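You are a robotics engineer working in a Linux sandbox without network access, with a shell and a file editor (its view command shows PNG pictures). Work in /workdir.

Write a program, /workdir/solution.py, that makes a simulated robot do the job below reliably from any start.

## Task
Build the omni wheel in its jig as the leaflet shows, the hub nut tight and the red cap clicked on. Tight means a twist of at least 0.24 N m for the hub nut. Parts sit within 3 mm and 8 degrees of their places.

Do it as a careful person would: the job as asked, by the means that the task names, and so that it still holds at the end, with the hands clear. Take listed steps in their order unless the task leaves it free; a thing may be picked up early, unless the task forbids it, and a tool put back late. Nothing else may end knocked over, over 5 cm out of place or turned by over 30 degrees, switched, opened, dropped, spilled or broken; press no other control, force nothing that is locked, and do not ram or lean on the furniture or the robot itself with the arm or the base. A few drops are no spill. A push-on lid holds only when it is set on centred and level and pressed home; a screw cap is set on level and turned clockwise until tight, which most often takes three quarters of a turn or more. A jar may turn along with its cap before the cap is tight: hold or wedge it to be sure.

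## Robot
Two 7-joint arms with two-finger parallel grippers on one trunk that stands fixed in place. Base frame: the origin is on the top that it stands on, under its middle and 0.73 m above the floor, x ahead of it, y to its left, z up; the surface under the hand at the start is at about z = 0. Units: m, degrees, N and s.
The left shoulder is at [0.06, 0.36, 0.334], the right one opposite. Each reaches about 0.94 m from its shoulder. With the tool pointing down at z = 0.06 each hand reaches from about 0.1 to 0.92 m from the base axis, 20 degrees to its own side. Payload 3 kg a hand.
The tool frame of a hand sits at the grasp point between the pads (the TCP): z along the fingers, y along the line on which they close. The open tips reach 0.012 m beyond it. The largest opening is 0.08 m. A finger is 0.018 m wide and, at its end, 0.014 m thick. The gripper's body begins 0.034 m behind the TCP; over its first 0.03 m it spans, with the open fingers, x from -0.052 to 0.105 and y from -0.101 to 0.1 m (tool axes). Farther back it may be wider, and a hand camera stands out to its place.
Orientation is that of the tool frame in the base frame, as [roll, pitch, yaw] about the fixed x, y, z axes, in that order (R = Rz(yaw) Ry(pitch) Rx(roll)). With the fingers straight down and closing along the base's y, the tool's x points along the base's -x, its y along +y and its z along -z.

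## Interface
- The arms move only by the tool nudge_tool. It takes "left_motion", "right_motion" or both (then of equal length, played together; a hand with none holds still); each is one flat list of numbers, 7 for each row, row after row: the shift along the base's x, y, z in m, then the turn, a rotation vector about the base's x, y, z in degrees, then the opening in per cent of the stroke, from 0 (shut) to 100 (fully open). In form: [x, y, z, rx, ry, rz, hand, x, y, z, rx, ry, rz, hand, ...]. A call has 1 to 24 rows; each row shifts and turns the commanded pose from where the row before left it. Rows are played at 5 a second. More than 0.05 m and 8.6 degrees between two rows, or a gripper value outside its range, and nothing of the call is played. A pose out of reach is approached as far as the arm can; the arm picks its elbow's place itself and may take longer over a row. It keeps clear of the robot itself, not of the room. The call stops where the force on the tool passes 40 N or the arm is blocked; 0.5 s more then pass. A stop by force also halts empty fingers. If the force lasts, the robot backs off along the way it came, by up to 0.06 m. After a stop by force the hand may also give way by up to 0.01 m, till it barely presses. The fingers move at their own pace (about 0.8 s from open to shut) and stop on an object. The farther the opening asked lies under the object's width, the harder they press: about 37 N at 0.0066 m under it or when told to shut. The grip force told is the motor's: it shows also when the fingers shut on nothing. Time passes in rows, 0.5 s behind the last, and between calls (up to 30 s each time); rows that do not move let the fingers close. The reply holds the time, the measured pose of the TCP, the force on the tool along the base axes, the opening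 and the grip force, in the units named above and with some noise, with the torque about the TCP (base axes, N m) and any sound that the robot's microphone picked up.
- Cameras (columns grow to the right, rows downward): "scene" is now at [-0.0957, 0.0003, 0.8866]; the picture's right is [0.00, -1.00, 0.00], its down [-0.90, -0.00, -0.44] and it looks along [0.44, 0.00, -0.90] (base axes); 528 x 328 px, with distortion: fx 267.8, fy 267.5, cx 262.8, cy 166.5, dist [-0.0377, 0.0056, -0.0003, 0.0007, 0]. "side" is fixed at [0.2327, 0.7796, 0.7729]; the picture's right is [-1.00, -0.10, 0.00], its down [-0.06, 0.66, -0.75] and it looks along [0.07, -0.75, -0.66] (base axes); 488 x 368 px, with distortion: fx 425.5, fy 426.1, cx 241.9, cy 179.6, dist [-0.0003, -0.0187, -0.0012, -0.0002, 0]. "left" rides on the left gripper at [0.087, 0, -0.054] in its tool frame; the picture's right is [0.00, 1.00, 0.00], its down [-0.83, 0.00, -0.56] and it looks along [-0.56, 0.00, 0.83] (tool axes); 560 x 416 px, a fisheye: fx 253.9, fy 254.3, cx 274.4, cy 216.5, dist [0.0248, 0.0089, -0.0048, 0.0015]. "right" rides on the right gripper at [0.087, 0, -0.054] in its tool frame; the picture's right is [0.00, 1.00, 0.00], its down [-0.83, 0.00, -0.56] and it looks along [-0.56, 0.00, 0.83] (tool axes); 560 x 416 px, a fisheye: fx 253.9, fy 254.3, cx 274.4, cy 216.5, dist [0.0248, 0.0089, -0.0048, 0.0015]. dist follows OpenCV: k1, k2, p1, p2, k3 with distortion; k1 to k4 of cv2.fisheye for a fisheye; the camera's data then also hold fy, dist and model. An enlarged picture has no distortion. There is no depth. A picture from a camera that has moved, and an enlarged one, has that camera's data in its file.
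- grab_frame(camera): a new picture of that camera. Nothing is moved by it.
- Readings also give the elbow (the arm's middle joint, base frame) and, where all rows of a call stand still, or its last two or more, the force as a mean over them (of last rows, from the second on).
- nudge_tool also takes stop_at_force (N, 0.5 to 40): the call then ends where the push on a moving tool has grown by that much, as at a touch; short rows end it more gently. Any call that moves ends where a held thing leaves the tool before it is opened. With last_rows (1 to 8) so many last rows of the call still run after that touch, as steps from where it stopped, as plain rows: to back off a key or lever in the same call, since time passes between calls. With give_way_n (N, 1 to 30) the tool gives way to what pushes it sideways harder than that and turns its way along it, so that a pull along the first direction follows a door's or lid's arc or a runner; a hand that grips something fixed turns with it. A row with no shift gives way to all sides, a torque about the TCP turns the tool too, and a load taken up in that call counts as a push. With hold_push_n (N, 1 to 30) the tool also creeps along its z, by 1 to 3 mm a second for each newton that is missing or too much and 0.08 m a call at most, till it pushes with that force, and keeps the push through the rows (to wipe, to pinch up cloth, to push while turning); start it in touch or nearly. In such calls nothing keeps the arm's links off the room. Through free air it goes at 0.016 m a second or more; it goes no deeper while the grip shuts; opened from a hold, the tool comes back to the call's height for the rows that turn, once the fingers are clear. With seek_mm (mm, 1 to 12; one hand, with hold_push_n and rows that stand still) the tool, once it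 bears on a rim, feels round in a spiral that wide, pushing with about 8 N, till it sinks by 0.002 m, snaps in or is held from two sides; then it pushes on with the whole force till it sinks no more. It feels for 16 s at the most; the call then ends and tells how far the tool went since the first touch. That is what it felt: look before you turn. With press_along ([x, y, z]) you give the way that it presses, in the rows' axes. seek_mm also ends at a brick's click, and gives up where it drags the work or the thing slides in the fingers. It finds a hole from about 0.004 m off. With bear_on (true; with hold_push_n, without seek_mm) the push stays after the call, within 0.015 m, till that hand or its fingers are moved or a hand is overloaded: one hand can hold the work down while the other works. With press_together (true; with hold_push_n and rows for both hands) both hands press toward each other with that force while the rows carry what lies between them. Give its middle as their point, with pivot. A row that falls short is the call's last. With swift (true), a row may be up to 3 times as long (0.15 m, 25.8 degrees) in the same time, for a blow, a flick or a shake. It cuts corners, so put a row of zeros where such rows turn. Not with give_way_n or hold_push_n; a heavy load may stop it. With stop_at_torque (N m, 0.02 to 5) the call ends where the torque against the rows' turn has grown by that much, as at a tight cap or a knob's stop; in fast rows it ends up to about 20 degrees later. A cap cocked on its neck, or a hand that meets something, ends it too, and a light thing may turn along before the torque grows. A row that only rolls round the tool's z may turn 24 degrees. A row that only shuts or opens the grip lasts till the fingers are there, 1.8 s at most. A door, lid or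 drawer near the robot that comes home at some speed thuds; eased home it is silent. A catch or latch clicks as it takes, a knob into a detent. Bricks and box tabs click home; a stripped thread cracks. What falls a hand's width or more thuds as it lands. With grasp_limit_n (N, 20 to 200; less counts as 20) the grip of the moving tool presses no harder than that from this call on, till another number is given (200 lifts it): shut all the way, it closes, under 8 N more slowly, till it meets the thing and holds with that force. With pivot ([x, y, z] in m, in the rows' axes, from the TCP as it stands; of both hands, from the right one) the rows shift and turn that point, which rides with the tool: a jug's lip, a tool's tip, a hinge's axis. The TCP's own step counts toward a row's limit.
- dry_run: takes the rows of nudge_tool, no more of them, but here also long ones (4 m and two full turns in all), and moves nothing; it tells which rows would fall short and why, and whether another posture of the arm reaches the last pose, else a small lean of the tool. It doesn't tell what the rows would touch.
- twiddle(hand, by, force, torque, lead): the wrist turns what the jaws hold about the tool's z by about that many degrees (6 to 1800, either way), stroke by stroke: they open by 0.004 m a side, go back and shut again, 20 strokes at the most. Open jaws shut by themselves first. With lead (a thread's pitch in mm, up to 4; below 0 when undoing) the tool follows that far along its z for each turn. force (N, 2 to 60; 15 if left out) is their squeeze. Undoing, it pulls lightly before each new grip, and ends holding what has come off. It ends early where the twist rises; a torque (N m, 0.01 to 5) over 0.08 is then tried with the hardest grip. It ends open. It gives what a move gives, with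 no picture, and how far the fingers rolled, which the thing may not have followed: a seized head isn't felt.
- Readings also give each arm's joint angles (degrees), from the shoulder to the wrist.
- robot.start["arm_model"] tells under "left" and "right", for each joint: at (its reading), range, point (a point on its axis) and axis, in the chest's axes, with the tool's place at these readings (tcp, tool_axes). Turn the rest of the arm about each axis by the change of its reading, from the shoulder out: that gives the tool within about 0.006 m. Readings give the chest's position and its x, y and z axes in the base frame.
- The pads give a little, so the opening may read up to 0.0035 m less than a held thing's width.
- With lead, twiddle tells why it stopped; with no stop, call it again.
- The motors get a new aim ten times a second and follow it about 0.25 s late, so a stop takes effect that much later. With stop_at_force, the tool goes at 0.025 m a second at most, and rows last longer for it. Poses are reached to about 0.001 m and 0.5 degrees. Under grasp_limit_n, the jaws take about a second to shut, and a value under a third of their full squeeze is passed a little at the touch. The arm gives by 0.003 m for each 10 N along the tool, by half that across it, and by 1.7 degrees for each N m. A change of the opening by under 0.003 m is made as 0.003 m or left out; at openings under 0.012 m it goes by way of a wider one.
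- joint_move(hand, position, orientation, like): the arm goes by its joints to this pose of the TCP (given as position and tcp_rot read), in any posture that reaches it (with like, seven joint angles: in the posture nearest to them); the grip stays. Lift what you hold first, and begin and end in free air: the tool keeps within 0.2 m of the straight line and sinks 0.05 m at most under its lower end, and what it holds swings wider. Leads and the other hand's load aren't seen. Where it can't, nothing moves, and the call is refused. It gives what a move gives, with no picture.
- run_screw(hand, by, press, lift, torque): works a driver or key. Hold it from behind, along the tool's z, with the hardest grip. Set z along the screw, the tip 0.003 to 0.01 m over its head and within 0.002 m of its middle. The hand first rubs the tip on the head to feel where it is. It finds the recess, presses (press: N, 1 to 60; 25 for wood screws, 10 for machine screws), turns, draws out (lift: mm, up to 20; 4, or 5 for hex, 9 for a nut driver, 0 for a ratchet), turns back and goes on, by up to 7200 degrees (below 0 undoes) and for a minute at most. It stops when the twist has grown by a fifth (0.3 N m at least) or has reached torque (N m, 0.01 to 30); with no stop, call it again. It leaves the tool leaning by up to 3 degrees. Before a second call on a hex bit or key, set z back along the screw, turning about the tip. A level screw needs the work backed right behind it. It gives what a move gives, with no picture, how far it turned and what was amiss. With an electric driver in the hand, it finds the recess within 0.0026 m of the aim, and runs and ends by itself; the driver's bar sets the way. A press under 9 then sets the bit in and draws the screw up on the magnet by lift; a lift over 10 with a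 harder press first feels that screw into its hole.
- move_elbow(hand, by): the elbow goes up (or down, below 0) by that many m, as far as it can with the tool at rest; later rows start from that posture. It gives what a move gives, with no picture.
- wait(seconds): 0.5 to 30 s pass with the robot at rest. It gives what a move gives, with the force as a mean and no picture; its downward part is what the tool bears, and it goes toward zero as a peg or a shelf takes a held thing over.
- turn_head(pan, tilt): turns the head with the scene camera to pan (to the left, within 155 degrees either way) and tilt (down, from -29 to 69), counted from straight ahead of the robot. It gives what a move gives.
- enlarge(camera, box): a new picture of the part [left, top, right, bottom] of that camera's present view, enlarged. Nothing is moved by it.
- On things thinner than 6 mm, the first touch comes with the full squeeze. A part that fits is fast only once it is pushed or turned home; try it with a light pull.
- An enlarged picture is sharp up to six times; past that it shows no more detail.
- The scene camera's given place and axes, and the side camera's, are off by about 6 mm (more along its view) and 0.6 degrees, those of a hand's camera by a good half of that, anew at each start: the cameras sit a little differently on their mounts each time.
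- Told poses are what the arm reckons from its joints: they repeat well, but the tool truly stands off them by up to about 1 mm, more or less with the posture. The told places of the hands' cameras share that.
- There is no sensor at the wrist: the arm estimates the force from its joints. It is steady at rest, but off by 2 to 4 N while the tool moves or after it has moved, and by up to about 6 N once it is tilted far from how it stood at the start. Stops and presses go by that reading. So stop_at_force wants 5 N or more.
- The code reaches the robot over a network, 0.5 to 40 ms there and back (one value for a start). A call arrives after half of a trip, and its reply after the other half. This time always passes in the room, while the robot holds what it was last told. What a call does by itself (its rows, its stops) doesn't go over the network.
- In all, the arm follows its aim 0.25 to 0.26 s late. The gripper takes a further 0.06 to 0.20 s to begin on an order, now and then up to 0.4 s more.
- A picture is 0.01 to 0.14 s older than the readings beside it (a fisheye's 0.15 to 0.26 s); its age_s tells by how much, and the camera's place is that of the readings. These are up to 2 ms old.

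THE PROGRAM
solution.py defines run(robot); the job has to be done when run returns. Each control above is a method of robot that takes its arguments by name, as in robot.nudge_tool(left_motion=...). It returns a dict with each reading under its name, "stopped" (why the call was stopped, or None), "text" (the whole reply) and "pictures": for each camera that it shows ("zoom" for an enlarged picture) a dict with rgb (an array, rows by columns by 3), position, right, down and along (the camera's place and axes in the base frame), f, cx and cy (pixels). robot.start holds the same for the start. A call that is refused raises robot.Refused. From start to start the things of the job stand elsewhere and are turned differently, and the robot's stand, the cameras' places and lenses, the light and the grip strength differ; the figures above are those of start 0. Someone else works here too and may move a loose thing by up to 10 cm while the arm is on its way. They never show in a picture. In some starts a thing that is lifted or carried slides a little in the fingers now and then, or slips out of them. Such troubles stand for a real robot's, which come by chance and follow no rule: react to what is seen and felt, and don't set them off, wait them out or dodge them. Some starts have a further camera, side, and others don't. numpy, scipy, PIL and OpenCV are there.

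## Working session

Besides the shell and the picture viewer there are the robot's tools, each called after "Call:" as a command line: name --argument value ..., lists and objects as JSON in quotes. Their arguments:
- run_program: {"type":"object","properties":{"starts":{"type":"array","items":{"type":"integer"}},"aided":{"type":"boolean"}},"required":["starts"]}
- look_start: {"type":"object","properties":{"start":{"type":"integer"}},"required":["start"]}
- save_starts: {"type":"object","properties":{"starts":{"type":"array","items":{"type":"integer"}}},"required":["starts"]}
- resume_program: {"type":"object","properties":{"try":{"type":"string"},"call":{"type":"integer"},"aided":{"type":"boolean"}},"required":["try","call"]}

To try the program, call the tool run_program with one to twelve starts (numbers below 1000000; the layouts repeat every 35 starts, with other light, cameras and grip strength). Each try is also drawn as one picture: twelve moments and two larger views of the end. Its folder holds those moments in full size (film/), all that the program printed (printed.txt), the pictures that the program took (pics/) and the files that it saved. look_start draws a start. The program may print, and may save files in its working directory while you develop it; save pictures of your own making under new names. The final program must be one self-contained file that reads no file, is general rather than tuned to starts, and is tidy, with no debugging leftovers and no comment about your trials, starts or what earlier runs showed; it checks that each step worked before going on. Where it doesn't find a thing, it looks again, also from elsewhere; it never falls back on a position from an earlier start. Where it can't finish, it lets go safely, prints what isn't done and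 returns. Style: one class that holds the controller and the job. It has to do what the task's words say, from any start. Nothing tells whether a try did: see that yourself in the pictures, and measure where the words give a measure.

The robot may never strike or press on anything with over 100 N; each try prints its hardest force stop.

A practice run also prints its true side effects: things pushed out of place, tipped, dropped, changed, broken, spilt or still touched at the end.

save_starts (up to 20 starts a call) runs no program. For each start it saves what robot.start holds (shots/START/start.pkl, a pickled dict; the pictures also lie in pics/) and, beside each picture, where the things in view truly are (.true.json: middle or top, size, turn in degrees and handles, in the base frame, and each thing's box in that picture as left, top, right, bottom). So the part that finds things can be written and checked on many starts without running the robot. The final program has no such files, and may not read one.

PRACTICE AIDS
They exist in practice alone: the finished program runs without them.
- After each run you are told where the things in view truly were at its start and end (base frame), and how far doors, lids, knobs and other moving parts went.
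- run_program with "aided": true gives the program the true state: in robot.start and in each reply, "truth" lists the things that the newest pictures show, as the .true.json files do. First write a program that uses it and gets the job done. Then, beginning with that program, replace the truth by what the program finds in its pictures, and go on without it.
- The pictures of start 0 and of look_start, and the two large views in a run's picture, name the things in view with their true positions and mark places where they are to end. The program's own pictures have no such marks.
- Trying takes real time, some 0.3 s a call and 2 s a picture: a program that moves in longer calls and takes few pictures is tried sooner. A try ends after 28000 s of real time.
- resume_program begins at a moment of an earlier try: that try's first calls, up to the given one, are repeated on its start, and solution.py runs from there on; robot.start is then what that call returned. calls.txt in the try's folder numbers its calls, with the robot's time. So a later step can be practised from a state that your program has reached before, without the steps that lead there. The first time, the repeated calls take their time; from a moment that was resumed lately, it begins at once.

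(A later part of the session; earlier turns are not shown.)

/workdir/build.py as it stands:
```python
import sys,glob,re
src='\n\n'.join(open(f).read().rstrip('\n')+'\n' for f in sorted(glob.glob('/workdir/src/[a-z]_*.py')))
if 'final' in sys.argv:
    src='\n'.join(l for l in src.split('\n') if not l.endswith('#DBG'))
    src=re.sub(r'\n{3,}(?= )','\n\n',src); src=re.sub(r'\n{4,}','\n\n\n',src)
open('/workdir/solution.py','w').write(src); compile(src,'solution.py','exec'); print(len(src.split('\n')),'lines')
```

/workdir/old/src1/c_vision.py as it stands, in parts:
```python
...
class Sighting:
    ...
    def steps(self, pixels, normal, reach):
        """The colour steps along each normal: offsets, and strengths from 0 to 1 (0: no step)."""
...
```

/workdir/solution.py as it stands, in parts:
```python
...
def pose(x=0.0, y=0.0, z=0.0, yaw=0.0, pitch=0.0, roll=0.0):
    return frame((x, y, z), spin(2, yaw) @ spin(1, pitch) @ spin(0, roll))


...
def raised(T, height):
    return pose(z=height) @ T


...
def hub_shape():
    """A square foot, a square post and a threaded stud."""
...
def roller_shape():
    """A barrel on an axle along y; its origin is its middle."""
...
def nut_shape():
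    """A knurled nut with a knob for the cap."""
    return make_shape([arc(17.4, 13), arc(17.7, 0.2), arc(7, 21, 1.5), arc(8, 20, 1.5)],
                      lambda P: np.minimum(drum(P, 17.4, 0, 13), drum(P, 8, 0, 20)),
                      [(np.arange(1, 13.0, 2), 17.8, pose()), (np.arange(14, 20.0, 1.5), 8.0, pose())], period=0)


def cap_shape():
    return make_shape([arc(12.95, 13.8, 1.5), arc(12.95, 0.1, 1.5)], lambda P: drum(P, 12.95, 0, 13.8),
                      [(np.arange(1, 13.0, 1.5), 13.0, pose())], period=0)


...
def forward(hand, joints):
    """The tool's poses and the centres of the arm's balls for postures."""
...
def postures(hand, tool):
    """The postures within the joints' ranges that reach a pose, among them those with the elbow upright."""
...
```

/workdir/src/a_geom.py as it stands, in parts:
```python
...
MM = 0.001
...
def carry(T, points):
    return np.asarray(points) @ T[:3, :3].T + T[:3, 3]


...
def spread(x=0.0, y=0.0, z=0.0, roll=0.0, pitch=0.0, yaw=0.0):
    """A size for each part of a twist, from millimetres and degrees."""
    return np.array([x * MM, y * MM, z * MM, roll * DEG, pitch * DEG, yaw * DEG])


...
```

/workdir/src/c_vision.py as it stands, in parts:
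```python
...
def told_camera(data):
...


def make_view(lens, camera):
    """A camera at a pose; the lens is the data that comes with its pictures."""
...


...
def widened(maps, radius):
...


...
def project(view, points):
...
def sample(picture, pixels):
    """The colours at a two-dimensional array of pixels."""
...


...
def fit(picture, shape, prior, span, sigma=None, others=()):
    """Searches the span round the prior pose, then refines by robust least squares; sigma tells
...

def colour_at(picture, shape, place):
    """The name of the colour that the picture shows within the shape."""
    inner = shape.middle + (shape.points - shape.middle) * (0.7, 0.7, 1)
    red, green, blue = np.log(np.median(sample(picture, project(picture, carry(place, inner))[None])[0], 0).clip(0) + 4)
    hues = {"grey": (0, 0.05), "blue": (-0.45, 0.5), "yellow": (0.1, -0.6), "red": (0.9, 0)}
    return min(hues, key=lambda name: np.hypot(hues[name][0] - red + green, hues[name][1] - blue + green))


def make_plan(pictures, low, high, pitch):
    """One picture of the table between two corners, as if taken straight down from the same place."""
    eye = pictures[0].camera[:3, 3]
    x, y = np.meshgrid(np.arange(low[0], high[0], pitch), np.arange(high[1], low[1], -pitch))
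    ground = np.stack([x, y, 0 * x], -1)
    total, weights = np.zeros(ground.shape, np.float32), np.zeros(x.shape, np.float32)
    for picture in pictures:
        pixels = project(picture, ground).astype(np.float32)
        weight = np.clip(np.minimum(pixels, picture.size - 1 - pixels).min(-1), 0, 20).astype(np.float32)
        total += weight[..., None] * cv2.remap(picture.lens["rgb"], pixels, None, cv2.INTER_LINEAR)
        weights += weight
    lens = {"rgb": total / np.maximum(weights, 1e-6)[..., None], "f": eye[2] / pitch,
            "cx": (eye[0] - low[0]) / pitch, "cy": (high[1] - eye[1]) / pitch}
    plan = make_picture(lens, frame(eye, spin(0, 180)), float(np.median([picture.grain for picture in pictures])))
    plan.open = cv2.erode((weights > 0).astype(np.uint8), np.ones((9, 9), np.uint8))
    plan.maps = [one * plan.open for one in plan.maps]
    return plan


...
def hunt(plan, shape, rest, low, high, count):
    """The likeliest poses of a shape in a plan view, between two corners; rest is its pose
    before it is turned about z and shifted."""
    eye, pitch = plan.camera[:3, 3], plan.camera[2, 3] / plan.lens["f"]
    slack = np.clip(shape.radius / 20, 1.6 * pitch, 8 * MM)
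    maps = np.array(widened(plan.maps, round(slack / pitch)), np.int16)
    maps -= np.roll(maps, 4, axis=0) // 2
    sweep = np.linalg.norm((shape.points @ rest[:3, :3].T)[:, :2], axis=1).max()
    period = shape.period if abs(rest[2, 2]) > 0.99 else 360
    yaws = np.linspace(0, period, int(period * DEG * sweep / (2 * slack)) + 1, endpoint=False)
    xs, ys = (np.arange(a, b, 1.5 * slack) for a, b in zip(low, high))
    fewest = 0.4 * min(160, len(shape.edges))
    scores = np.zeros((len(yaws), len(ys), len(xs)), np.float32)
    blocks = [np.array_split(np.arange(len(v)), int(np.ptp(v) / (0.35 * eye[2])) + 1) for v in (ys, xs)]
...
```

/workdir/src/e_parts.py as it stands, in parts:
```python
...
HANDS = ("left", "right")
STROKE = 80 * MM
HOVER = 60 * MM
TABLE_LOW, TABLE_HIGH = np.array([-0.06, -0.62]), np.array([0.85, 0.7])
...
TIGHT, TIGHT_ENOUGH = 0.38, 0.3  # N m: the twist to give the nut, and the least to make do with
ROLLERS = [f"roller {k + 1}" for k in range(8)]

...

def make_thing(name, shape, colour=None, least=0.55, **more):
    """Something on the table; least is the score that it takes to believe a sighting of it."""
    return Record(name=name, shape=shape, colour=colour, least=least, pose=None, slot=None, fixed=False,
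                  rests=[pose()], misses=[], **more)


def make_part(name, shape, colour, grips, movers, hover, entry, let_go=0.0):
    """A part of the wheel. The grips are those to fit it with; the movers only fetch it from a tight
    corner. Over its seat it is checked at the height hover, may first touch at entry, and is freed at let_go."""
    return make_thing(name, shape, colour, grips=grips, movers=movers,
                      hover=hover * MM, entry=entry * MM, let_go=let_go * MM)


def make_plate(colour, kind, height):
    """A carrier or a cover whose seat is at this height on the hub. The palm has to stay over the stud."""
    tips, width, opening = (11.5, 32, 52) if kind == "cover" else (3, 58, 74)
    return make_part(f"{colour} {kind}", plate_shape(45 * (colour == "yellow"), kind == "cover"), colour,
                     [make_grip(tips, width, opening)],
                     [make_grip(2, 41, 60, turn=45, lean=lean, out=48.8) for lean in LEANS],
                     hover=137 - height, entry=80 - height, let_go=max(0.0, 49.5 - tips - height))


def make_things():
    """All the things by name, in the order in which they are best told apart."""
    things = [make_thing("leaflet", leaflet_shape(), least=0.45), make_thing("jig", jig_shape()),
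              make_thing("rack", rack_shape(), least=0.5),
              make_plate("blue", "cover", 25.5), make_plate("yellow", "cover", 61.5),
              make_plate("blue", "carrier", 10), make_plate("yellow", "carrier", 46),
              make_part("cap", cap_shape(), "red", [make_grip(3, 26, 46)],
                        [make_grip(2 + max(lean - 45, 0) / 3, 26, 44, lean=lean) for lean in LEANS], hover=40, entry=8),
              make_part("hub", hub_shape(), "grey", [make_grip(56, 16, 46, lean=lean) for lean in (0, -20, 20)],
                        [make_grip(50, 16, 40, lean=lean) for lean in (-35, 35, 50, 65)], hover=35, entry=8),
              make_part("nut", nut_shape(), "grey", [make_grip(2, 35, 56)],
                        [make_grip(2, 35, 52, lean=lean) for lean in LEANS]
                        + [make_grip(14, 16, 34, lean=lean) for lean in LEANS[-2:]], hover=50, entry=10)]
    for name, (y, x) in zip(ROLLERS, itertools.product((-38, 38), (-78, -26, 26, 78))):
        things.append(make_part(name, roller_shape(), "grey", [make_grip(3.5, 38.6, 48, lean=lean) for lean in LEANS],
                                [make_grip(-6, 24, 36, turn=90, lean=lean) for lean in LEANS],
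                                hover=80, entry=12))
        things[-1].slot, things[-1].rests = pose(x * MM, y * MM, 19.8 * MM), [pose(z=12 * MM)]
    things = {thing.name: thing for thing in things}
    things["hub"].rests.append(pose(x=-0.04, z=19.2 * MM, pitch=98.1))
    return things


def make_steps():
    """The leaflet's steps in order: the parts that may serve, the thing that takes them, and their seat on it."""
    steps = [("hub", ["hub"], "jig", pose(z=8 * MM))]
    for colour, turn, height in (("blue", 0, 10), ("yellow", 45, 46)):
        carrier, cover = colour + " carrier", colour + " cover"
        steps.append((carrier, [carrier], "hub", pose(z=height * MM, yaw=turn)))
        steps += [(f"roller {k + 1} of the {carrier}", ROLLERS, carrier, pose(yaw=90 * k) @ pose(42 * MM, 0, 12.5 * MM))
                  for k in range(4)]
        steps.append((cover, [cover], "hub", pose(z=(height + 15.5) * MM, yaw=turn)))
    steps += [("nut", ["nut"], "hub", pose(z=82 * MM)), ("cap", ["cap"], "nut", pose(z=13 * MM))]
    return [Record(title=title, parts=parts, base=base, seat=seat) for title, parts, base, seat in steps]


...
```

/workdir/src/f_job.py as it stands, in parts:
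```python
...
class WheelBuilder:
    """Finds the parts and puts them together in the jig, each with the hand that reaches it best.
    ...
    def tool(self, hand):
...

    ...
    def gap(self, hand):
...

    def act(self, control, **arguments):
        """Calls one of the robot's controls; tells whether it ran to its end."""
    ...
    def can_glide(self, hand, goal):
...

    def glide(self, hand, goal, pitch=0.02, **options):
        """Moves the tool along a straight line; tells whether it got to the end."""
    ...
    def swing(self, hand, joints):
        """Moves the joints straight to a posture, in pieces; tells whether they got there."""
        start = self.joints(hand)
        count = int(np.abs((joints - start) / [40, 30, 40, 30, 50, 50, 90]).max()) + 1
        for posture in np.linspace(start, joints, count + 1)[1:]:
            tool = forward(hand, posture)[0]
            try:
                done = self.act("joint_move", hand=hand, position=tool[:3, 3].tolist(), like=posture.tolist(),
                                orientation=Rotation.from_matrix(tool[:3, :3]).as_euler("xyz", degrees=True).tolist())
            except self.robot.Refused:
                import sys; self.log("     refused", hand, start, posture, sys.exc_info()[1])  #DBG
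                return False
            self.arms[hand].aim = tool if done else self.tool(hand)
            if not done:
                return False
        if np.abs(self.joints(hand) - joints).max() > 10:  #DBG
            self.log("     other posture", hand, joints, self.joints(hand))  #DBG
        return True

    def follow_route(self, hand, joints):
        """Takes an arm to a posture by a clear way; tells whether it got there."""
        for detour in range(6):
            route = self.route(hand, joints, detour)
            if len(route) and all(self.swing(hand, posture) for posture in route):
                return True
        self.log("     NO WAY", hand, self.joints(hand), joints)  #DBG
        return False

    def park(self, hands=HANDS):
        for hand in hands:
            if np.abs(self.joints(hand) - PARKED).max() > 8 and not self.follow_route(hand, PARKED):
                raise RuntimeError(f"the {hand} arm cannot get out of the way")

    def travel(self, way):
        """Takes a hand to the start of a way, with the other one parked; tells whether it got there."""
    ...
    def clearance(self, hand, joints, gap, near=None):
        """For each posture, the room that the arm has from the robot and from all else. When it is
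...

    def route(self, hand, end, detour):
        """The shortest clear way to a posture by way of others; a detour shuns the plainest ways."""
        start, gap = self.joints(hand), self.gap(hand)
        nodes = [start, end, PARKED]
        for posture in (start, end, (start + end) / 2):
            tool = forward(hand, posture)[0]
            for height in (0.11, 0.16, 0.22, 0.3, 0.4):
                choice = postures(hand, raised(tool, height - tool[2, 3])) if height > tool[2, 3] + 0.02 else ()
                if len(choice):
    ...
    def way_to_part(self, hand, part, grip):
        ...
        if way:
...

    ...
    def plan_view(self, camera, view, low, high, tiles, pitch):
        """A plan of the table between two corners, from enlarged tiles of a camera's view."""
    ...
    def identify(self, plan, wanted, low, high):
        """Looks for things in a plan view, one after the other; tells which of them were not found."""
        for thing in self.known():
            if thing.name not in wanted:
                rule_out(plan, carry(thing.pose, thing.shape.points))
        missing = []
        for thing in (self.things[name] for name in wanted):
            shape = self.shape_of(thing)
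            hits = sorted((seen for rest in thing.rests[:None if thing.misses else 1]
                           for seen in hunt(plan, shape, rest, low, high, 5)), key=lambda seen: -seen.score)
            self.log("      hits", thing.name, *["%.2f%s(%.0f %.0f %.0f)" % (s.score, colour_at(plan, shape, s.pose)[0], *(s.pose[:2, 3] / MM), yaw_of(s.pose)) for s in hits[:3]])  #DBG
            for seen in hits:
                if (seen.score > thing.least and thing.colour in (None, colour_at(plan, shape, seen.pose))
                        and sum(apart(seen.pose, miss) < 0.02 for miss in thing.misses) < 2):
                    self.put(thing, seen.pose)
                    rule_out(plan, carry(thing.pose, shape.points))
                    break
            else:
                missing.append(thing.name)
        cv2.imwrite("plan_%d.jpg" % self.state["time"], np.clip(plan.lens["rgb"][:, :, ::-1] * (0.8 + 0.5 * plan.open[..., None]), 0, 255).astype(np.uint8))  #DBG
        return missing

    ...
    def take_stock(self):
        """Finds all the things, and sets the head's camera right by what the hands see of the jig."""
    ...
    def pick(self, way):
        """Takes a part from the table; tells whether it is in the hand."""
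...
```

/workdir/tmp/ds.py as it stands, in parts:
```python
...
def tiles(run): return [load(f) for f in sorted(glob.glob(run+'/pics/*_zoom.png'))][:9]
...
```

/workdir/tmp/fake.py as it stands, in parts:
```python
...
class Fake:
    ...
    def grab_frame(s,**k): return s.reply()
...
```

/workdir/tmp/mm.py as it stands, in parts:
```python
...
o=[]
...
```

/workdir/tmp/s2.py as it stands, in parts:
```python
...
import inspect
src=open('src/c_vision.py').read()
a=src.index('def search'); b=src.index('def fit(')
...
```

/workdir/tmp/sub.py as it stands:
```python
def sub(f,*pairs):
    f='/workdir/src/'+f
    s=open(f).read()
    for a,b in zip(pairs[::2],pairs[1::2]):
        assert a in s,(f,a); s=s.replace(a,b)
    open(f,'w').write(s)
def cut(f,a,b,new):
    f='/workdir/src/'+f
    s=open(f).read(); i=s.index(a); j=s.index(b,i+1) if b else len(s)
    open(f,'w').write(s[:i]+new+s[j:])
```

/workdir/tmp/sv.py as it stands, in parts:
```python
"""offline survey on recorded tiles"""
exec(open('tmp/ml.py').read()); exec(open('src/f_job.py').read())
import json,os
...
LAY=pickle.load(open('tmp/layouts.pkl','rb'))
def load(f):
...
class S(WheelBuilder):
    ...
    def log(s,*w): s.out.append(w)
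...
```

```bash
cd /workdir && python3 - <<'E'
exec(open('tmp/sub.py').read())
sub('c_vision.py','widened(plan.maps, round(slack / pitch))','widened(plan.maps, round(slack / pitch) + 1)')
E
cat > tmp/hue.py <<'E'
exec(open('tmp/sv.py').read().split('def job')[0])
def job(d):
    cv2.setNumThreads(1); s=S(d); v=s.tiles[0]
    plan=s.plan_view('scene',make_view(v,told_camera(v)),TABLE_LOW,TABLE_HIGH,3,1.25*MM)
    L=LAY[int(d.split('start')[1])%35]; o=d.split('start')[1].ljust(3)
    bg=np.log(np.median(plan.smooth[plan.open>0],0)+4); o+='bg(%.2f %.2f)'%(bg[0]-bg[1],bg[2]-bg[1])
    for n in ['blue cover','blue carrier','yellow cover','yellow carrier','cap','nut','hub']:
        if n not in L: continue
        sh=s.things[n].shape; f=fit(plan,sh,L[n],spread(25,25,0,0,0,3*(sh.period>0)))
        if f.score<.55: o+=' |'+' '*10; continue
        inner = sh.middle + (sh.points - sh.middle) * (0.7, 0.7, 1)
        r,g,b=np.log(np.median(sample(plan, project(plan, carry(f.pose, inner))[None])[0], 0).clip(0) + 4)-bg
        o+=' |%5.2f%6.2f'%(r-g,b-g)
    return o
if __name__=='__main__':
    D=[os.path.abspath(d) for p in sys.argv[1:] for d in sorted(glob.glob('runs/'+p))]
    with Pool(2) as P:
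        for r in P.map(job,D): print(r)
E
export OMP_NUM_THREADS=1 OPENBLAS_NUM_THREADS=1; python3 tmp/hue.py '019*' '010*'; python3 tmp/mm.py tmp/a.png 2 0.75 runs/019_start24/plan_8.jpg runs/019_start30/plan_259.jpg
```

```text
1  bg(-0.11 0.14) |-0.21  0.39 |-0.43  0.51 | 0.11 -0.55 | 0.13 -0.75 | 0.85  0.01 |-0.02  0.05 | 0.05 -0.07
11 bg(-0.04 0.05) |-0.31  0.47 |-0.50  0.55 | 0.12 -0.64 |           | 0.69  0.03 |-0.02  0.03 |-0.00  0.00
15 bg(-0.05 0.09) |-0.23  0.41 |-0.42  0.52 | 0.09 -0.36 | 0.14 -0.79 | 0.73  0.01 |-0.02  0.01 | 0.05 -0.02
19 bg(-0.03 0.08) |-0.23  0.41 |-0.37  0.50 | 0.09 -0.38 | 0.13 -0.70 | 0.93 -0.01 |-0.04  0.03 | 0.01  0.01
22 bg(-0.02 0.09) |-0.37  0.53 |-0.54  0.62 | 0.09 -0.43 | 0.16 -0.94 |           |-0.00 -0.04
24 bg(-0.10 0.18) |-0.25  0.41 |-0.41  0.52 | 0.09 -0.42 | 0.17 -0.88 | 0.91  0.01 |-0.04  0.04 |-0.02  0.03
3  bg(-0.04 0.13) |-0.37  0.46 |-0.45  0.53 | 0.07 -0.48 | 0.13 -0.93 | 0.88  0.00 |-0.06  0.04 |-0.03  0.02
30 bg(0.03 0.03) |-0.26  0.44 |-0.53  0.55 | 0.07 -0.33 | 0.14 -0.81 | 0.90 -0.01 |-0.04  0.05 |-0.02  0.02
34 bg(0.01 0.04) |-0.21  0.39 |-0.44  0.56 | 0.09 -0.40 | 0.13 -0.76 | 0.91  0.01 |-0.05  0.01 |-0.03  0.01
4  bg(-0.07 0.10) |-0.31  0.45 |-0.40  0.53 | 0.10 -0.45 | 0.14 -0.79 | 0.81  0.01 |-0.02  0.03 |-0.00  0.00
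6  bg(-0.06 0.12) |-0.36  0.50 |-0.37  0.50 | 0.09 -0.41 | 0.14 -0.72 | 0.88  0.00 |-0.01  0.03 | 0.01 -0.01
8  bg(0.01 0.08) |-0.49  0.60 |-0.53  0.61 | 0.10 -0.68 | 0.16 -1.15 | 1.07 -0.01 | 0.02 -0.01 | 0.00  0.02
39 bg(0.05 -0.02) |-0.34  0.51 |-0.46  0.55 | 0.11 -0.52 | 0.19 -0.99 | 0.88  0.00 |-0.05  0.07 |-0.03  0.05
43 bg(-0.04 0.07) |-0.29  0.46 |-0.38  0.48 | 0.13 -0.65 | 0.18 -1.00 | 1.01  0.00 |-0.00 -0.04 |-0.03  0.04
44 bg(0.02 0.09) |-0.21  0.36 |-0.42  0.51 | 0.08 -0.48 |           | 0.83  0.01 |-0.03 -0.03 |-0.02 -0.02
46 bg(-0.02 0.09) |-0.32  0.44 |-0.55  0.58 | 0.12 -0.70 |           | 0.65  0.02 |-0.02  0.03 | 0.02 -0.00
49 bg(-0.02 0.12) |-0.67  0.64 |-0.64  0.62 | 0.11 -1.16 | 0.16 -1.09 | 1.05 -0.05 | 0.00 -0.03 |-0.03 -0.03
51 bg(0.04 0.05) |-0.31  0.50 |-0.49  0.58 | 0.06 -0.52 | 0.10 -0.72 | 0.85  0.04 |-0.08  0.09 |-0.05  0.03
57 bg(-0.03 0.10) |-0.40  0.52 |-0.56  0.58 | 0.08 -0.46 | 0.17 -1.07 |-0.02  0.10 |-0.04 -0.08
60 bg(-0.04 0.11) |-0.37  0.48 |-0.51  0.57 | 0.10 -0.52 | 0.11 -0.86 | 1.06 -0.04 |-0.06  0.06 |-0.01 -0.01
66 bg(0.05 0.06) |-0.70  0.60 |-0.66  0.54 | 0.10 -1.14 | 0.12 -1.18 | 1.08 -0.06 |-0.04  0.01 |-0.08  0.06
```

View /workdir/tmp/a.png

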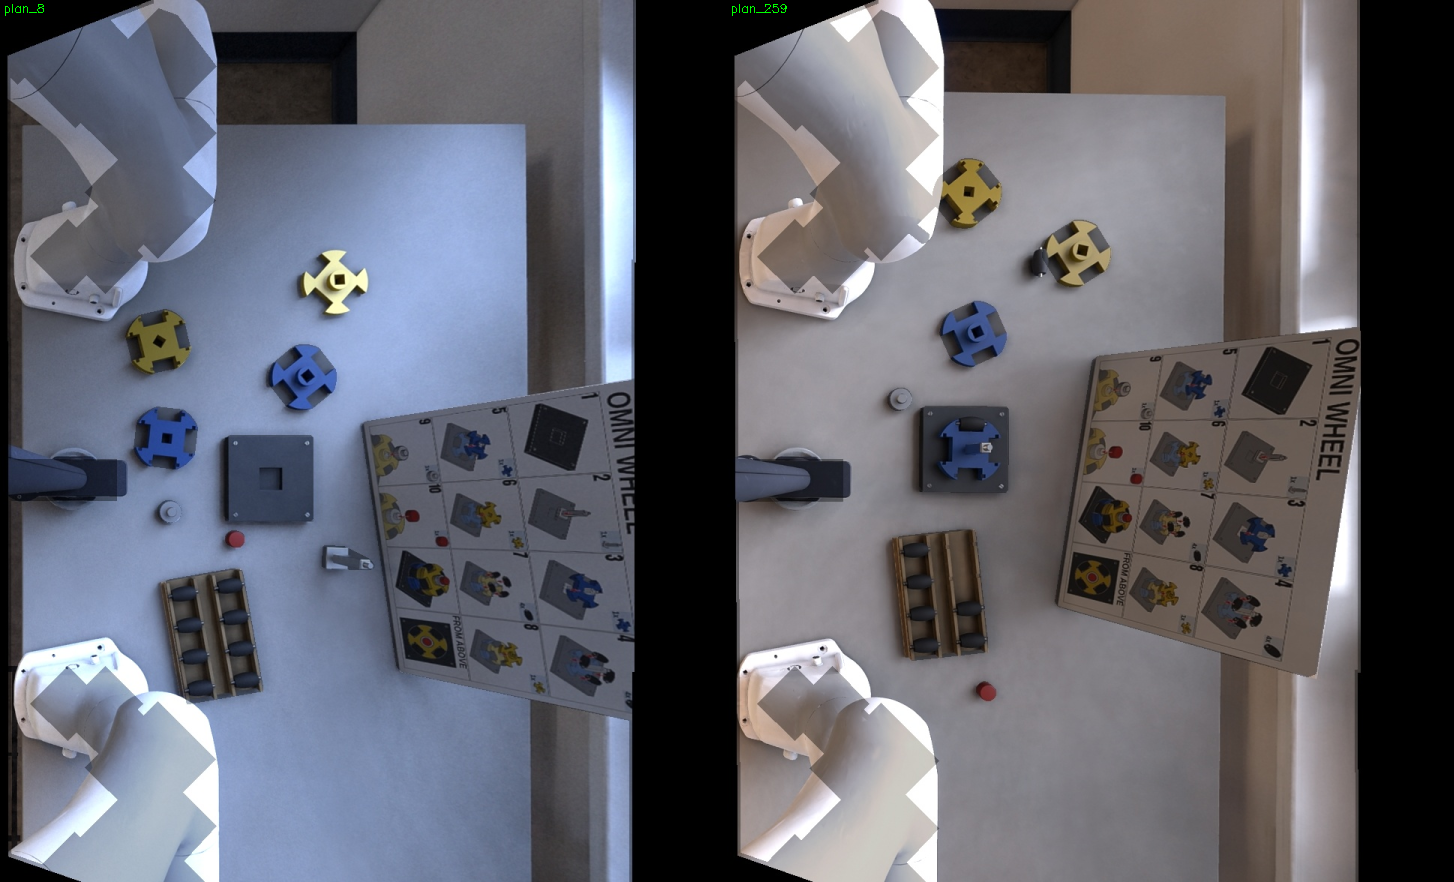

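```bash
cd /workdir && python3 - <<'E'
exec(open('tmp/sub.py').read())
cut('c_vision.py','def colour_at','def make_plan','''def colour_at(picture, shape, place):
    """The name of the colour that the picture shows within the shape, judged against the table's."""
    inner = shape.middle + (shape.points - shape.middle) * (0.7, 0.7, 1)
    own = np.median(sample(picture, project(picture, carry(place, inner))[None])[0], 0)
    red, green, blue = np.log((own.clip(0) + 4) / (picture.usual + 4))
    hues = {"black" if green < -0.5 else "grey": (0, 0), "blue": (-0.25, 0.4), "yellow": (0.1, -0.4), "red": (0.7, 0)}
    return min(hues, key=lambda name: np.hypot(hues[name][0] - red + green, hues[name][1] - blue + green))


''')
sub('c_vision.py','''    plan.maps = [one * plan.open for one in plan.maps]
''','''    plan.maps, plan.usual = [one * plan.open for one in plan.maps], np.median(plan.smooth[plan.open > 0], 0)
''')
sub('e_parts.py','''def make_thing(name, shape, colour=None, least=0.55, **more):''','''def make_thing(name, shape, colours=(), least=0.55, **more):''',
'shape=shape, colour=colour, least','shape=shape, colours=colours, least',
'def make_part(name, shape, colour, grips','def make_part(name, shape, colours, grips',
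'make_thing(name, shape, colour, grips','make_thing(name, shape, colours, grips',
'kind == "cover"), colour,','kind == "cover"), [colour],',
'cap_shape(), "red"','cap_shape(), ["red"]','hub_shape(), "grey"','hub_shape(), METAL','nut_shape(), "grey"','nut_shape(), METAL','roller_shape(), "grey"','roller_shape(), ["black"]',
'ROLLERS = [','METAL = ["grey", "black"]\nROLLERS = [',
'''        steps.append((cover, [cover], "hub", pose(z=(height + 15.5) * MM, yaw=turn)))''','''        steps.append((cover, [cover], carrier, pose(z=15.5 * MM)))''')
f='f_job.py'
sub(f,'''thing.colour in (None, colour_at(plan, shape, seen.pose))''','''(not thing.colours or colour_at(plan, shape, seen.pose) in thing.colours)''')
cut(f,'    def follow_route','    def park','''    def follow_route(self, hand, joints):
        """Takes an arm to a posture by a clear way; tells whether it got there. Right beside the
        robot's own body the hand goes straight up and down, as the joints cannot be swung there."""
        height, goal = self.clear_above(hand, self.joints(hand))[0], forward(hand, joints)[0]
        if height:
            self.rise(hand, height)
        height, joints = self.clear_above(hand, joints)
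        for detour in range(5):
            route = self.route(hand, joints, detour)
            if len(route) and all(self.swing(hand, posture) for posture in route):
                return not height or self.can_glide(hand, goal) and self.glide(hand, goal, stop_at_force=12)
        self.log("     NO WAY", hand, self.joints(hand), joints)  #DBG
        return False

''')
sub(f,'''    def route(self, hand, end, detour):''','''    def above(self, hand, joints, height):
        """The posture nearest to this one that has the tool higher by so much, or else the same."""
        choice = postures(hand, raised(forward(hand, joints)[0], height)) if height > 0.01 else ()
        return choice[np.abs(choice - joints).sum(1).argmin()] if len(choice) else joints

    def clear_above(self, hand, joints):
        """How far a hand has to rise from a posture to be well clear of the robot, and its posture there."""
        heights = np.arange(5) * 0.03
        choice = np.array([self.above(hand, joints, height) for height in heights])
        best = (np.minimum(self.clearance(hand, choice, self.gap(hand))[:, 0], 14 * MM) - heights / 30).argmax()
        return heights[best], choice[best]

    def route(self, hand, end, detour):''',
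'''            tool = forward(hand, posture)[0]
            for height in (0.11, 0.16, 0.22, 0.3, 0.4):
                choice = postures(hand, raised(tool, height - tool[2, 3])) if height > tool[2, 3] + 0.02 else ()
                if len(choice):
                    posture = choice[np.abs(choice - posture).sum(1).argmin()]
                    nodes.append(posture)
''','''            for level in (0.11, 0.16, 0.22, 0.3, 0.4):
                higher = self.above(hand, posture, level - forward(hand, posture)[0][2, 3])
                if higher is not posture:
                    nodes.append(posture := higher)
''')
E
python3 --version
python3 build.py && cat >> solution.py <<'E'


def run(robot):
    b = WheelBuilder(robot)
    b.take_stock()
    import json
    order = ["roller 2", "cap", "nut", "roller 7", "hub", "roller 1", "blue carrier", "roller 8", "yellow cover", "roller 3", "roller 6", "blue cover", "roller 4", "roller 5"]
    for name in order:
        part = b.things[name]
        if part.pose is None: continue
        ways = [w for h in HANDS for g in part.grips for w in [b.way_to_part(h, part, g)] if w]
        if not ways: continue
        way = min(ways, key=lambda w: w.cost)
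        def rise(hand, height, pitch=0.02, real=b.rise):
            if abs(height - HOVER + 10 * MM) > 1e-6: return real(hand, height, pitch)
            arm = b.arms[hand]
            arm.opening = arm.load.grip.opening
            rows = np.zeros((4, 7)); rows[:, 2] = [0.0125, 0.0125, 0.0125, 0.0125]; rows[:, 6] = 100 * arm.opening / STROKE
            rows[0, 6] = 0
            b.act("nudge_tool", **{hand + "_motion": rows.ravel().tolist()})
            arm.aim = b.tool(hand); arm.load = None
            b.act("wait", seconds=3)
            r = robot.grab_frame(camera=hand)
            b.count += 1
            cv2.imwrite("drop%03d_%s.jpg" % (b.count, name.replace(" ", "")), r["pictures"][hand]["rgb"][:, :, ::-1])
            b.log("DROPPED", name, was, json.dumps([t for t in r["truth"]] if isinstance(r["truth"], list) else r["truth"]))
        was = part.pose
        b.rise = rise
        b.search_again = lambda n: None
        try:
            b.pick(way)
        except Exception as e:
            b.log("EXC", repr(e)); break
        del b.rise
    b.park()
E
```

```text
Python 3.13.15
1506 lines
```

Call:
run_program --starts '[0,2,5,7,9,10]' --aided true

```text
start 0: the program ran to its end; ended at 356 s after 284 calls; force stops 0; side effects: none; picture: runs/020_start0/film.png
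truly, at the start (base frame, m): wheel hub middle [0.284, -0.353, 0.046], turned -147.0 degrees; roller carrier middle [0.174, 0.083, 0.008], turned -142.0 degrees; wheel roller middle [0.145, -0.107, 0.02], turned -61.0 degrees; wheel roller middle [0.17, -0.153, 0.02], turned -61.0 degrees; wheel roller middle [0.195, -0.199, 0.02], turned -61.0 degrees; wheel roller middle [0.22, -0.244, 0.02], turned -61.0 degrees; carrier cover middle [0.331, 0.131, 0.01], turned -104.0 degrees; roller carrier middle [0.269, 0.277, 0.008], turned -58.0 degrees; wheel roller middle [0.212, -0.071, 0.02], turned -61.0 degrees; wheel roller middle [0.237, -0.117, 0.02], turned -61.0 degrees; wheel roller middle [0.262, -0.162, 0.02], turned -61.0 degrees; wheel roller middle [0.287, -0.208, 0.02], turned -61.0 degrees; carrier cover middle [0.529, 0.32, 0.01], turned -109.0 degrees; hub nut middle [0.489, -0.351, 0.011], turned -76.0 degrees; hub cap middle [0.43, -0.284, 0.007], turned 52.0 degrees; wheel leaflet middle [0.618, -0.02, 0.133], turned -85.0 degrees
truly, at the end (base frame, m): wheel hub middle [0.283, -0.354, 0.046], turned -148.0 degrees; roller carrier middle [0.174, 0.082, 0.008], turned -142.0 degrees; wheel roller middle [0.144, -0.108, 0.02], turned -61.0 degrees; wheel roller middle [0.169, -0.153, 0.02], turned -61.0 degrees; wheel roller middle [0.194, -0.199, 0.02], turned -61.0 degrees; wheel roller middle [0.219, -0.244, 0.02], turned -61.0 degrees; carrier cover middle [0.332, 0.13, 0.01], turned -104.0 degrees; roller carrier middle [0.269, 0.277, 0.008], turned -58.0 degrees; wheel roller middle [0.211, -0.071, 0.02], turned -60.0 degrees; wheel roller middle [0.236, -0.117, 0.02], turned -61.0 degrees; wheel roller middle [0.26, -0.162, 0.02],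 turned -61.0 degrees; wheel roller middle [0.286, -0.208, 0.02], turned -61.0 degrees; carrier cover middle [0.53, 0.319, 0.01], turned -109.0 degrees; hub nut middle [0.488, -0.351, 0.011], turned -76.0 degrees; hub cap middle [0.429, -0.283, 0.007], turned 54.0 degrees

start 2: the program ran to its end; ended at 374 s after 294 calls; force stops 0; side effects: none; picture: runs/020_start2/film.png
truly, at the start (base frame, m): wheel hub middle [0.741, -0.075, 0.046], turned -75.0 degrees; roller carrier middle [0.194, -0.222, 0.008], turned -7.0 degrees; wheel roller middle [0.523, -0.099, 0.02], turned 4.0 degrees; wheel roller middle [0.575, -0.095, 0.02], turned 4.0 degrees; wheel roller middle [0.627, -0.092, 0.02], turned 4.0 degrees; wheel roller middle [0.679, -0.089, 0.02], turned 4.0 degrees; carrier cover middle [0.155, 0.005, 0.01], turned -173.0 degrees; roller carrier middle [0.011, -0.169, 0.008], turned 8.0 degrees; wheel roller middle [0.518, -0.023, 0.02], turned 4.0 degrees; wheel roller middle [0.57, -0.019, 0.02], turned 4.0 degrees; wheel roller middle [0.622, -0.016, 0.02], turned 4.0 degrees; wheel roller middle [0.674, -0.013, 0.02], turned 4.0 degrees; carrier cover middle [0.08, 0.164, 0.01], turned 18.0 degrees; hub nut middle [0.662, 0.103, 0.011], turned 17.0 degrees; hub cap middle [0.332, -0.195, 0.007], turned 176.0 degrees; wheel leaflet middle [0.422, 0.278, 0.133], turned -4.0 degrees
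truly, at the end (base frame, m): wheel hub middle [0.741, -0.075, 0.046], turned -75.0 degrees; roller carrier middle [0.193, -0.222, 0.008], turned -7.0 degrees; wheel roller middle [0.523, -0.098, 0.02], turned 3.0 degrees; wheel roller middle [0.576, -0.095, 0.02], turned 4.0 degrees; wheel roller middle [0.628, -0.091, 0.02], turned 3.0 degrees; wheel roller middle [0.679, -0.088, 0.02], turned 4.0 degrees; carrier cover middle [0.154, 0.006, 0.01], turned -173.0 degrees; roller carrier middle [0.011, -0.169, 0.008], turned 8.0 degrees; wheel roller middle [0.519, -0.022, 0.02], turned 4.0 degrees; wheel roller middle [0.57, -0.019, 0.02], turned 4.0 degrees; wheel roller middle [0.623, -0.016, 0.02], turned 3.0 degrees; wheel roller middle [0.675, -0.012, 0.02], turned 4.0 degrees; carrier cover middle [0.079, 0.164, 0.01], turned 18.0 degrees; hub nut middle [0.663, 0.104, 0.011], turned 17.0 degrees; hub cap middle [0.333, -0.192, 0.007], turned 174.0 degrees; second right window handle middle [0.659, 0.579, 0.447], turned to 0.0 degrees (shut 0.0, open 90.0)
truly, parts that move: second right window handle turns from 0 (shut) to 90 (open) degrees: 0 at the start, 0 to 0 on the way, 0 at the end; second left window handle turns from 0 (shut) to 90 (open) degrees: 0 at the start, 0 to 0 on the way, 0 at the end

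start 5: the program ran to its end; ended at 348 s after 276 calls; force stops 0; side effects: none; picture: runs/020_start5/film.png
truly, at the start (base frame, m): wheel hub middle [0.449, 0.018, 0.046], turned -12.0 degrees; roller carrier middle [0.138, 0.113, 0.008], turned 28.0 degrees; wheel roller middle [0.133, -0.009, 0.02], turned -87.0 degrees; wheel roller middle [0.135, -0.061, 0.02], turned -87.0 degrees; wheel roller middle [0.138, -0.113, 0.02], turned -87.0 degrees; wheel roller middle [0.14, -0.165, 0.02], turned -87.0 degrees; carrier cover middle [0.416, 0.156, 0.01], turned 166.0 degrees; roller carrier middle [0.27, 0.312, 0.008], turned 12.0 degrees; wheel roller middle [0.209, -0.005, 0.02], turned -87.0 degrees; wheel roller middle [0.211, -0.057, 0.02], turned -87.0 degrees; wheel roller middle [0.214, -0.109, 0.02], turned -87.0 degrees; wheel roller middle [0.216, -0.161, 0.02], turned -87.0 degrees; carrier cover middle [0.485, 0.39, 0.01], turned 108.0 degrees; hub nut middle [0.437, -0.315, 0.011], turned 115.0 degrees; hub cap middle [0.35, -0.244, 0.007], turned 115.0 degrees; wheel leaflet middle [0.62, 0.074, 0.133], turned -85.0 degrees
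truly, at the end (base frame, m): wheel hub middle [0.448, 0.019, 0.046], turned -12.0 degrees; roller carrier middle [0.139, 0.114, 0.008], turned 28.0 degrees; wheel roller middle [0.134, -0.009, 0.02], turned -87.0 degrees; wheel roller middle [0.136, -0.062, 0.02], turned -87.0 degrees; wheel roller middle [0.139, -0.114, 0.02], turned -87.0 degrees; wheel roller middle [0.141, -0.165, 0.02], turned -87.0 degrees; carrier cover middle [0.416, 0.158, 0.01], turned 166.0 degrees; roller carrier middle [0.27, 0.312, 0.008], turned 12.0 degrees; wheel roller middle [0.209, -0.006, 0.02], turned -87.0 degrees; wheel roller middle [0.212, -0.058, 0.02], turned -87.0 degrees; wheel roller middle [0.214, -0.11, 0.02], turned -87.0 degrees; wheel roller middle [0.217, -0.161, 0.02], turned -87.0 degrees; carrier cover middle [0.483, 0.39, 0.01], turned 108.0 degrees; hub nut middle [0.478, -0.396, 0.011], turned 115.0 degrees; hub cap middle [0.349, -0.242, 0.007], turned 116.0 degrees
truly, parts that move: second right window handle turns from 0 (shut) to 90 (open) degrees: 0 at the start, 0 to 0 on the way, 0 at the end

start 7: the program ran to its end; ended at 428 s after 325 calls; force stops 0; side effects: none; picture: runs/020_start7/film.png
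truly, at the start (base frame, m): wheel hub middle [0.476, -0.412, 0.046], turned -72.0 degrees; roller carrier middle [0.139, 0.007, 0.008], turned 54.0 degrees; wheel roller middle [0.281, -0.235, 0.02], turned -95.0 degrees; wheel roller middle [0.276, -0.287, 0.02], turned -95.0 degrees; wheel roller middle [0.272, -0.339, 0.02], turned -95.0 degrees; wheel roller middle [0.268, -0.39, 0.02], turned -95.0 degrees; carrier cover middle [0.086, 0.161, 0.01], turned 50.0 degrees; roller carrier middle [0.379, 0.061, 0.008], turned 176.0 degrees; wheel roller middle [0.356, -0.241, 0.02], turned -95.0 degrees; wheel roller middle [0.352, -0.293, 0.02], turned -95.0 degrees; wheel roller middle [0.348, -0.345, 0.02], turned -95.0 degrees; wheel roller middle [0.344, -0.397, 0.02], turned -95.0 degrees; carrier cover middle [0.372, 0.236, 0.01], turned 169.0 degrees; hub nut middle [0.473, -0.062, 0.011], turned -44.0 degrees; hub cap middle [0.441, -0.348, 0.007], turned 120.0 degrees; wheel leaflet middle [0.645, -0.1, 0.133], turned -87.0 degrees
truly, at the end (base frame, m): wheel hub middle [0.477, -0.412, 0.046], turned -71.0 degrees; roller carrier middle [0.139, 0.007, 0.008], turned 54.0 degrees; wheel roller middle [0.282, -0.236, 0.02], turned -95.0 degrees; wheel roller middle [0.277, -0.287, 0.02], turned -95.0 degrees; wheel roller middle [0.272, -0.34, 0.02], turned -95.0 degrees; wheel roller middle [0.268, -0.391, 0.02], turned -95.0 degrees; carrier cover middle [0.086, 0.161, 0.01], turned 50.0 degrees; roller carrier middle [0.379, 0.061, 0.008], turned 176.0 degrees; wheel roller middle [0.357, -0.242, 0.02], turned -95.0 degrees; wheel roller middle [0.353, -0.294, 0.02], turned -95.0 degrees; wheel roller middle [0.348, -0.345, 0.02], turned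 -95.0 degrees; wheel roller middle [0.345, -0.397, 0.02], turned -95.0 degrees; carrier cover middle [0.37, 0.236, 0.01], turned 169.0 degrees; hub nut middle [0.478, -0.053, 0.011], turned -44.0 degrees; hub cap middle [0.441, -0.348, 0.007], turned 120.0 degrees
truly, parts that move: second left window handle turns from 0 (shut) to 90 (open) degrees: 0 at the start, 0 to 0 on the way, 0 at the end

start 9: the program ran to its end; ended at 383 s after 300 calls; force stops 0; side effects: none; picture: runs/020_start9/film.png
truly, at the start (base frame, m): wheel hub middle [0.432, -0.216, 0.046], turned -108.0 degrees; roller carrier middle [0.139, 0.152, 0.008], turned 139.0 degrees; wheel roller middle [0.16, -0.043, 0.02], turned -100.0 degrees; wheel roller middle [0.151, -0.094, 0.02], turned -100.0 degrees; wheel roller middle [0.143, -0.145, 0.02], turned -100.0 degrees; wheel roller middle [0.134, -0.197, 0.02], turned -100.0 degrees; carrier cover middle [0.364, 0.259, 0.01], turned 146.0 degrees; roller carrier middle [0.221, 0.496, 0.008], turned 135.0 degrees; wheel roller middle [0.235, -0.055, 0.02], turned -100.0 degrees; wheel roller middle [0.226, -0.107, 0.02], turned -100.0 degrees; wheel roller middle [0.218, -0.158, 0.02], turned -100.0 degrees; wheel roller middle [0.209, -0.209, 0.02], turned -100.0 degrees; carrier cover middle [0.38, 0.41, 0.01], turned -162.0 degrees; hub nut middle [0.358, -0.219, 0.011], turned 29.0 degrees; hub cap middle [0.352, -0.041, 0.007], turned -112.0 degrees; wheel leaflet middle [0.607, 0.086, 0.133], turned -93.0 degrees
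truly, at the end (base frame, m): wheel hub middle [0.432, -0.215, 0.046], turned -108.0 degrees; roller carrier middle [0.138, 0.15, 0.008], turned 139.0 degrees; wheel roller middle [0.16, -0.044, 0.02], turned -100.0 degrees; wheel roller middle [0.152, -0.094, 0.02], turned -100.0 degrees; wheel roller middle [0.142, -0.146, 0.02], turned -100.0 degrees; wheel roller middle [0.133, -0.197, 0.02], turned -100.0 degrees; carrier cover middle [0.361, 0.262, 0.01], turned 145.0 degrees; roller carrier middle [0.221, 0.496, 0.008], turned 135.0 degrees; wheel roller middle [0.234, -0.056, 0.02], turned -100.0 degrees; wheel roller middle [0.227, -0.107, 0.02], turned -99.0 degrees; wheel roller middle [0.218, -0.158, 0.02], turned -99.0 degrees; wheel roller middle [0.209, -0.209, 0.02], turned -100.0 degrees; carrier cover middle [0.38, 0.411, 0.01], turned -163.0 degrees; hub nut middle [0.352, -0.211, 0.011], turned 29.0 degrees; hub cap middle [0.359, -0.047, 0.007], turned -112.0 degrees
truly, parts that move: second right window handle turns from 0 (shut) to 90 (open) degrees: 0 at the start, 0 to 0 on the way, 0 at the end

start 10: the program ran to its end; ended at 371 s after 290 calls; force stops 1, the hardest at 40 N; side effects: none; picture: runs/020_start10/film.png
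truly, at the start (base frame, m): wheel hub middle [0.429, 0.003, 0.046], turned 73.0 degrees; roller carrier middle [0.168, 0.178, 0.008], turned 60.0 degrees; wheel roller middle [0.252, -0.165, 0.02], turned -111.0 degrees; wheel roller middle [0.233, -0.213, 0.02], turned -111.0 degrees; wheel roller middle [0.215, -0.262, 0.02], turned -111.0 degrees; wheel roller middle [0.196, -0.31, 0.02], turned -111.0 degrees; carrier cover middle [0.342, 0.163, 0.01], turned -1.0 degrees; roller carrier middle [0.255, 0.388, 0.008], turned 76.0 degrees; wheel roller middle [0.323, -0.192, 0.02], turned -111.0 degrees; wheel roller middle [0.304, -0.241, 0.02], turned -111.0 degrees; wheel roller middle [0.285, -0.289, 0.02], turned -111.0 degrees; wheel roller middle [0.266, -0.338, 0.02], turned -111.0 degrees; carrier cover middle [0.461, 0.327, 0.01], turned -95.0 degrees; hub nut middle [0.183, 0.042, 0.011], turned 175.0 degrees; hub cap middle [0.398, -0.181, 0.007], turned 33.0 degrees; wheel leaflet middle [0.611, -0.108, 0.133], turned -97.0 degrees
truly, at the end (base frame, m): wheel hub middle [0.465, 0.1, 0.046], turned 100.0 degrees; roller carrier middle [0.168, 0.177, 0.008], turned 60.0 degrees; wheel roller middle [0.253, -0.166, 0.02], turned -111.0 degrees; wheel roller middle [0.234, -0.214, 0.02], turned -111.0 degrees; wheel roller middle [0.215, -0.262, 0.02], turned -111.0 degrees; wheel roller middle [0.196, -0.311, 0.02], turned -112.0 degrees; carrier cover middle [0.341, 0.162, 0.01], turned -1.0 degrees; roller carrier middle [0.255, 0.388, 0.008], turned 76.0 degrees; wheel roller middle [0.324, -0.193, 0.02], turned -111.0 degrees; wheel roller middle [0.304, -0.242, 0.02], turned -111.0 degrees; wheel roller middle [0.286, -0.291, 0.02],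 turned -111.0 degrees; wheel roller middle [0.267, -0.339, 0.02], turned -111.0 degrees; carrier cover middle [0.459, 0.328, 0.01], turned -95.0 degrees; hub nut middle [0.186, 0.037, 0.011], turned 177.0 degrees; hub cap middle [0.397, -0.181, 0.007], turned 34.0 degrees
```

```bash
cd /workdir && for d in runs/020*; do echo == $d $(grep -c DROPPED $d/log.txt); grep -v "DROPPED" $d/log.txt | grep "stopped\|EXC\|refused\|NO WAY\|dry\|score 0\.[0-3]\|LOST\|off aim" | cut -c1-200; done; grep -v DROPPED runs/020_start10/log.txt | grep -B7 -A6 "40 N\|force on the tool pass" | cut -c1-200
```

```text
== runs/020_start0 13
 350.9      dry run: left hand would fall short: row 3 (row 3: the arm would meet the robot's body; short by 0.016 m and 0.0 degrees; no clear posture reaches the last pose from here; it does with the
== runs/020_start10 14
 249.3      stopped: stopped (left hand): the force on the tool passed its limit at 40 N (the readings are from after the stop); the commanded pose is now the measured one
== runs/020_start2 14
== runs/020_start5 13
 119.7    see nut (431.0 -309.1 0.1 | -0.0 -0.0 0.5) off [-3.4 2.6 0.1 -0 -0 -0] score 0.13 cover 1.00
== runs/020_start7 14
== runs/020_start9 14
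 215.3    gap 57.50 29.60
 221.5 pick roller 8 left (253.1 -164.3 35.8 | -180.0 -0.1 68.8) [69.8 23.8 0 125.3 -0 31 -41.4] 0.67
 233.4    see rack (260.1 -252.3 -0.3 | 0.0 0.1 68.8) off [-1.5 -0.3 -0.7 0 0.1 -0] score 0.74 cover 0.69
 233.4    see roller 8 (253.0 -165.6 19.5 | 0.0 0.1 68.8) off [0.2 0 0.1 -0 -0 -0] score 0.81 cover 0.86
 238.9    see roller 8 (252.9 -165.5 19.9 | -0.0 -0.1 -111.1) off [-0 -0.1 0.3 0 -0 0.1] score 0.83 cover 0.88
 240.5    gap 36.90 29.90
 246.6 pick yellow cover left (456.6 320.5 23.5 | -180.0 -0.0 175.1) [5.7 7.7 0 156.1 -0 16.2 0.8] 0.38
 249.3      stopped: stopped (left hand): the force on the tool passed its limit at 40 N (the readings are from after the stop); the commanded pose is now the measured one
 249.3      via left (529.8 195.3 117.5 | -171.6 5.2 -177.9)
 253.9    see yellow cover (460.5 327.6 0.4 | 0.0 -0.0 85.2) off [7.3 -3.4 0.4 0 -0 0.1] score 0.92 cover 1.00
 258.8    see yellow cover (460.8 327.6 0.5 | 0.0 0.0 -4.8) off [0.2 0 0.1 0 -0 0] score 0.90 cover 0.80
 260.6    gap 31.10 29.90
 266.7 pick roller 3 left (305.0 -241.8 34.9 | -180.0 0.1 68.8) [67.6 35.7 0.3 104.2 -0.1 40.1 -43.3] 0.57
 266.7      via left (492.5 42.3 110.0 | -179.9 0.0 121.9)
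```

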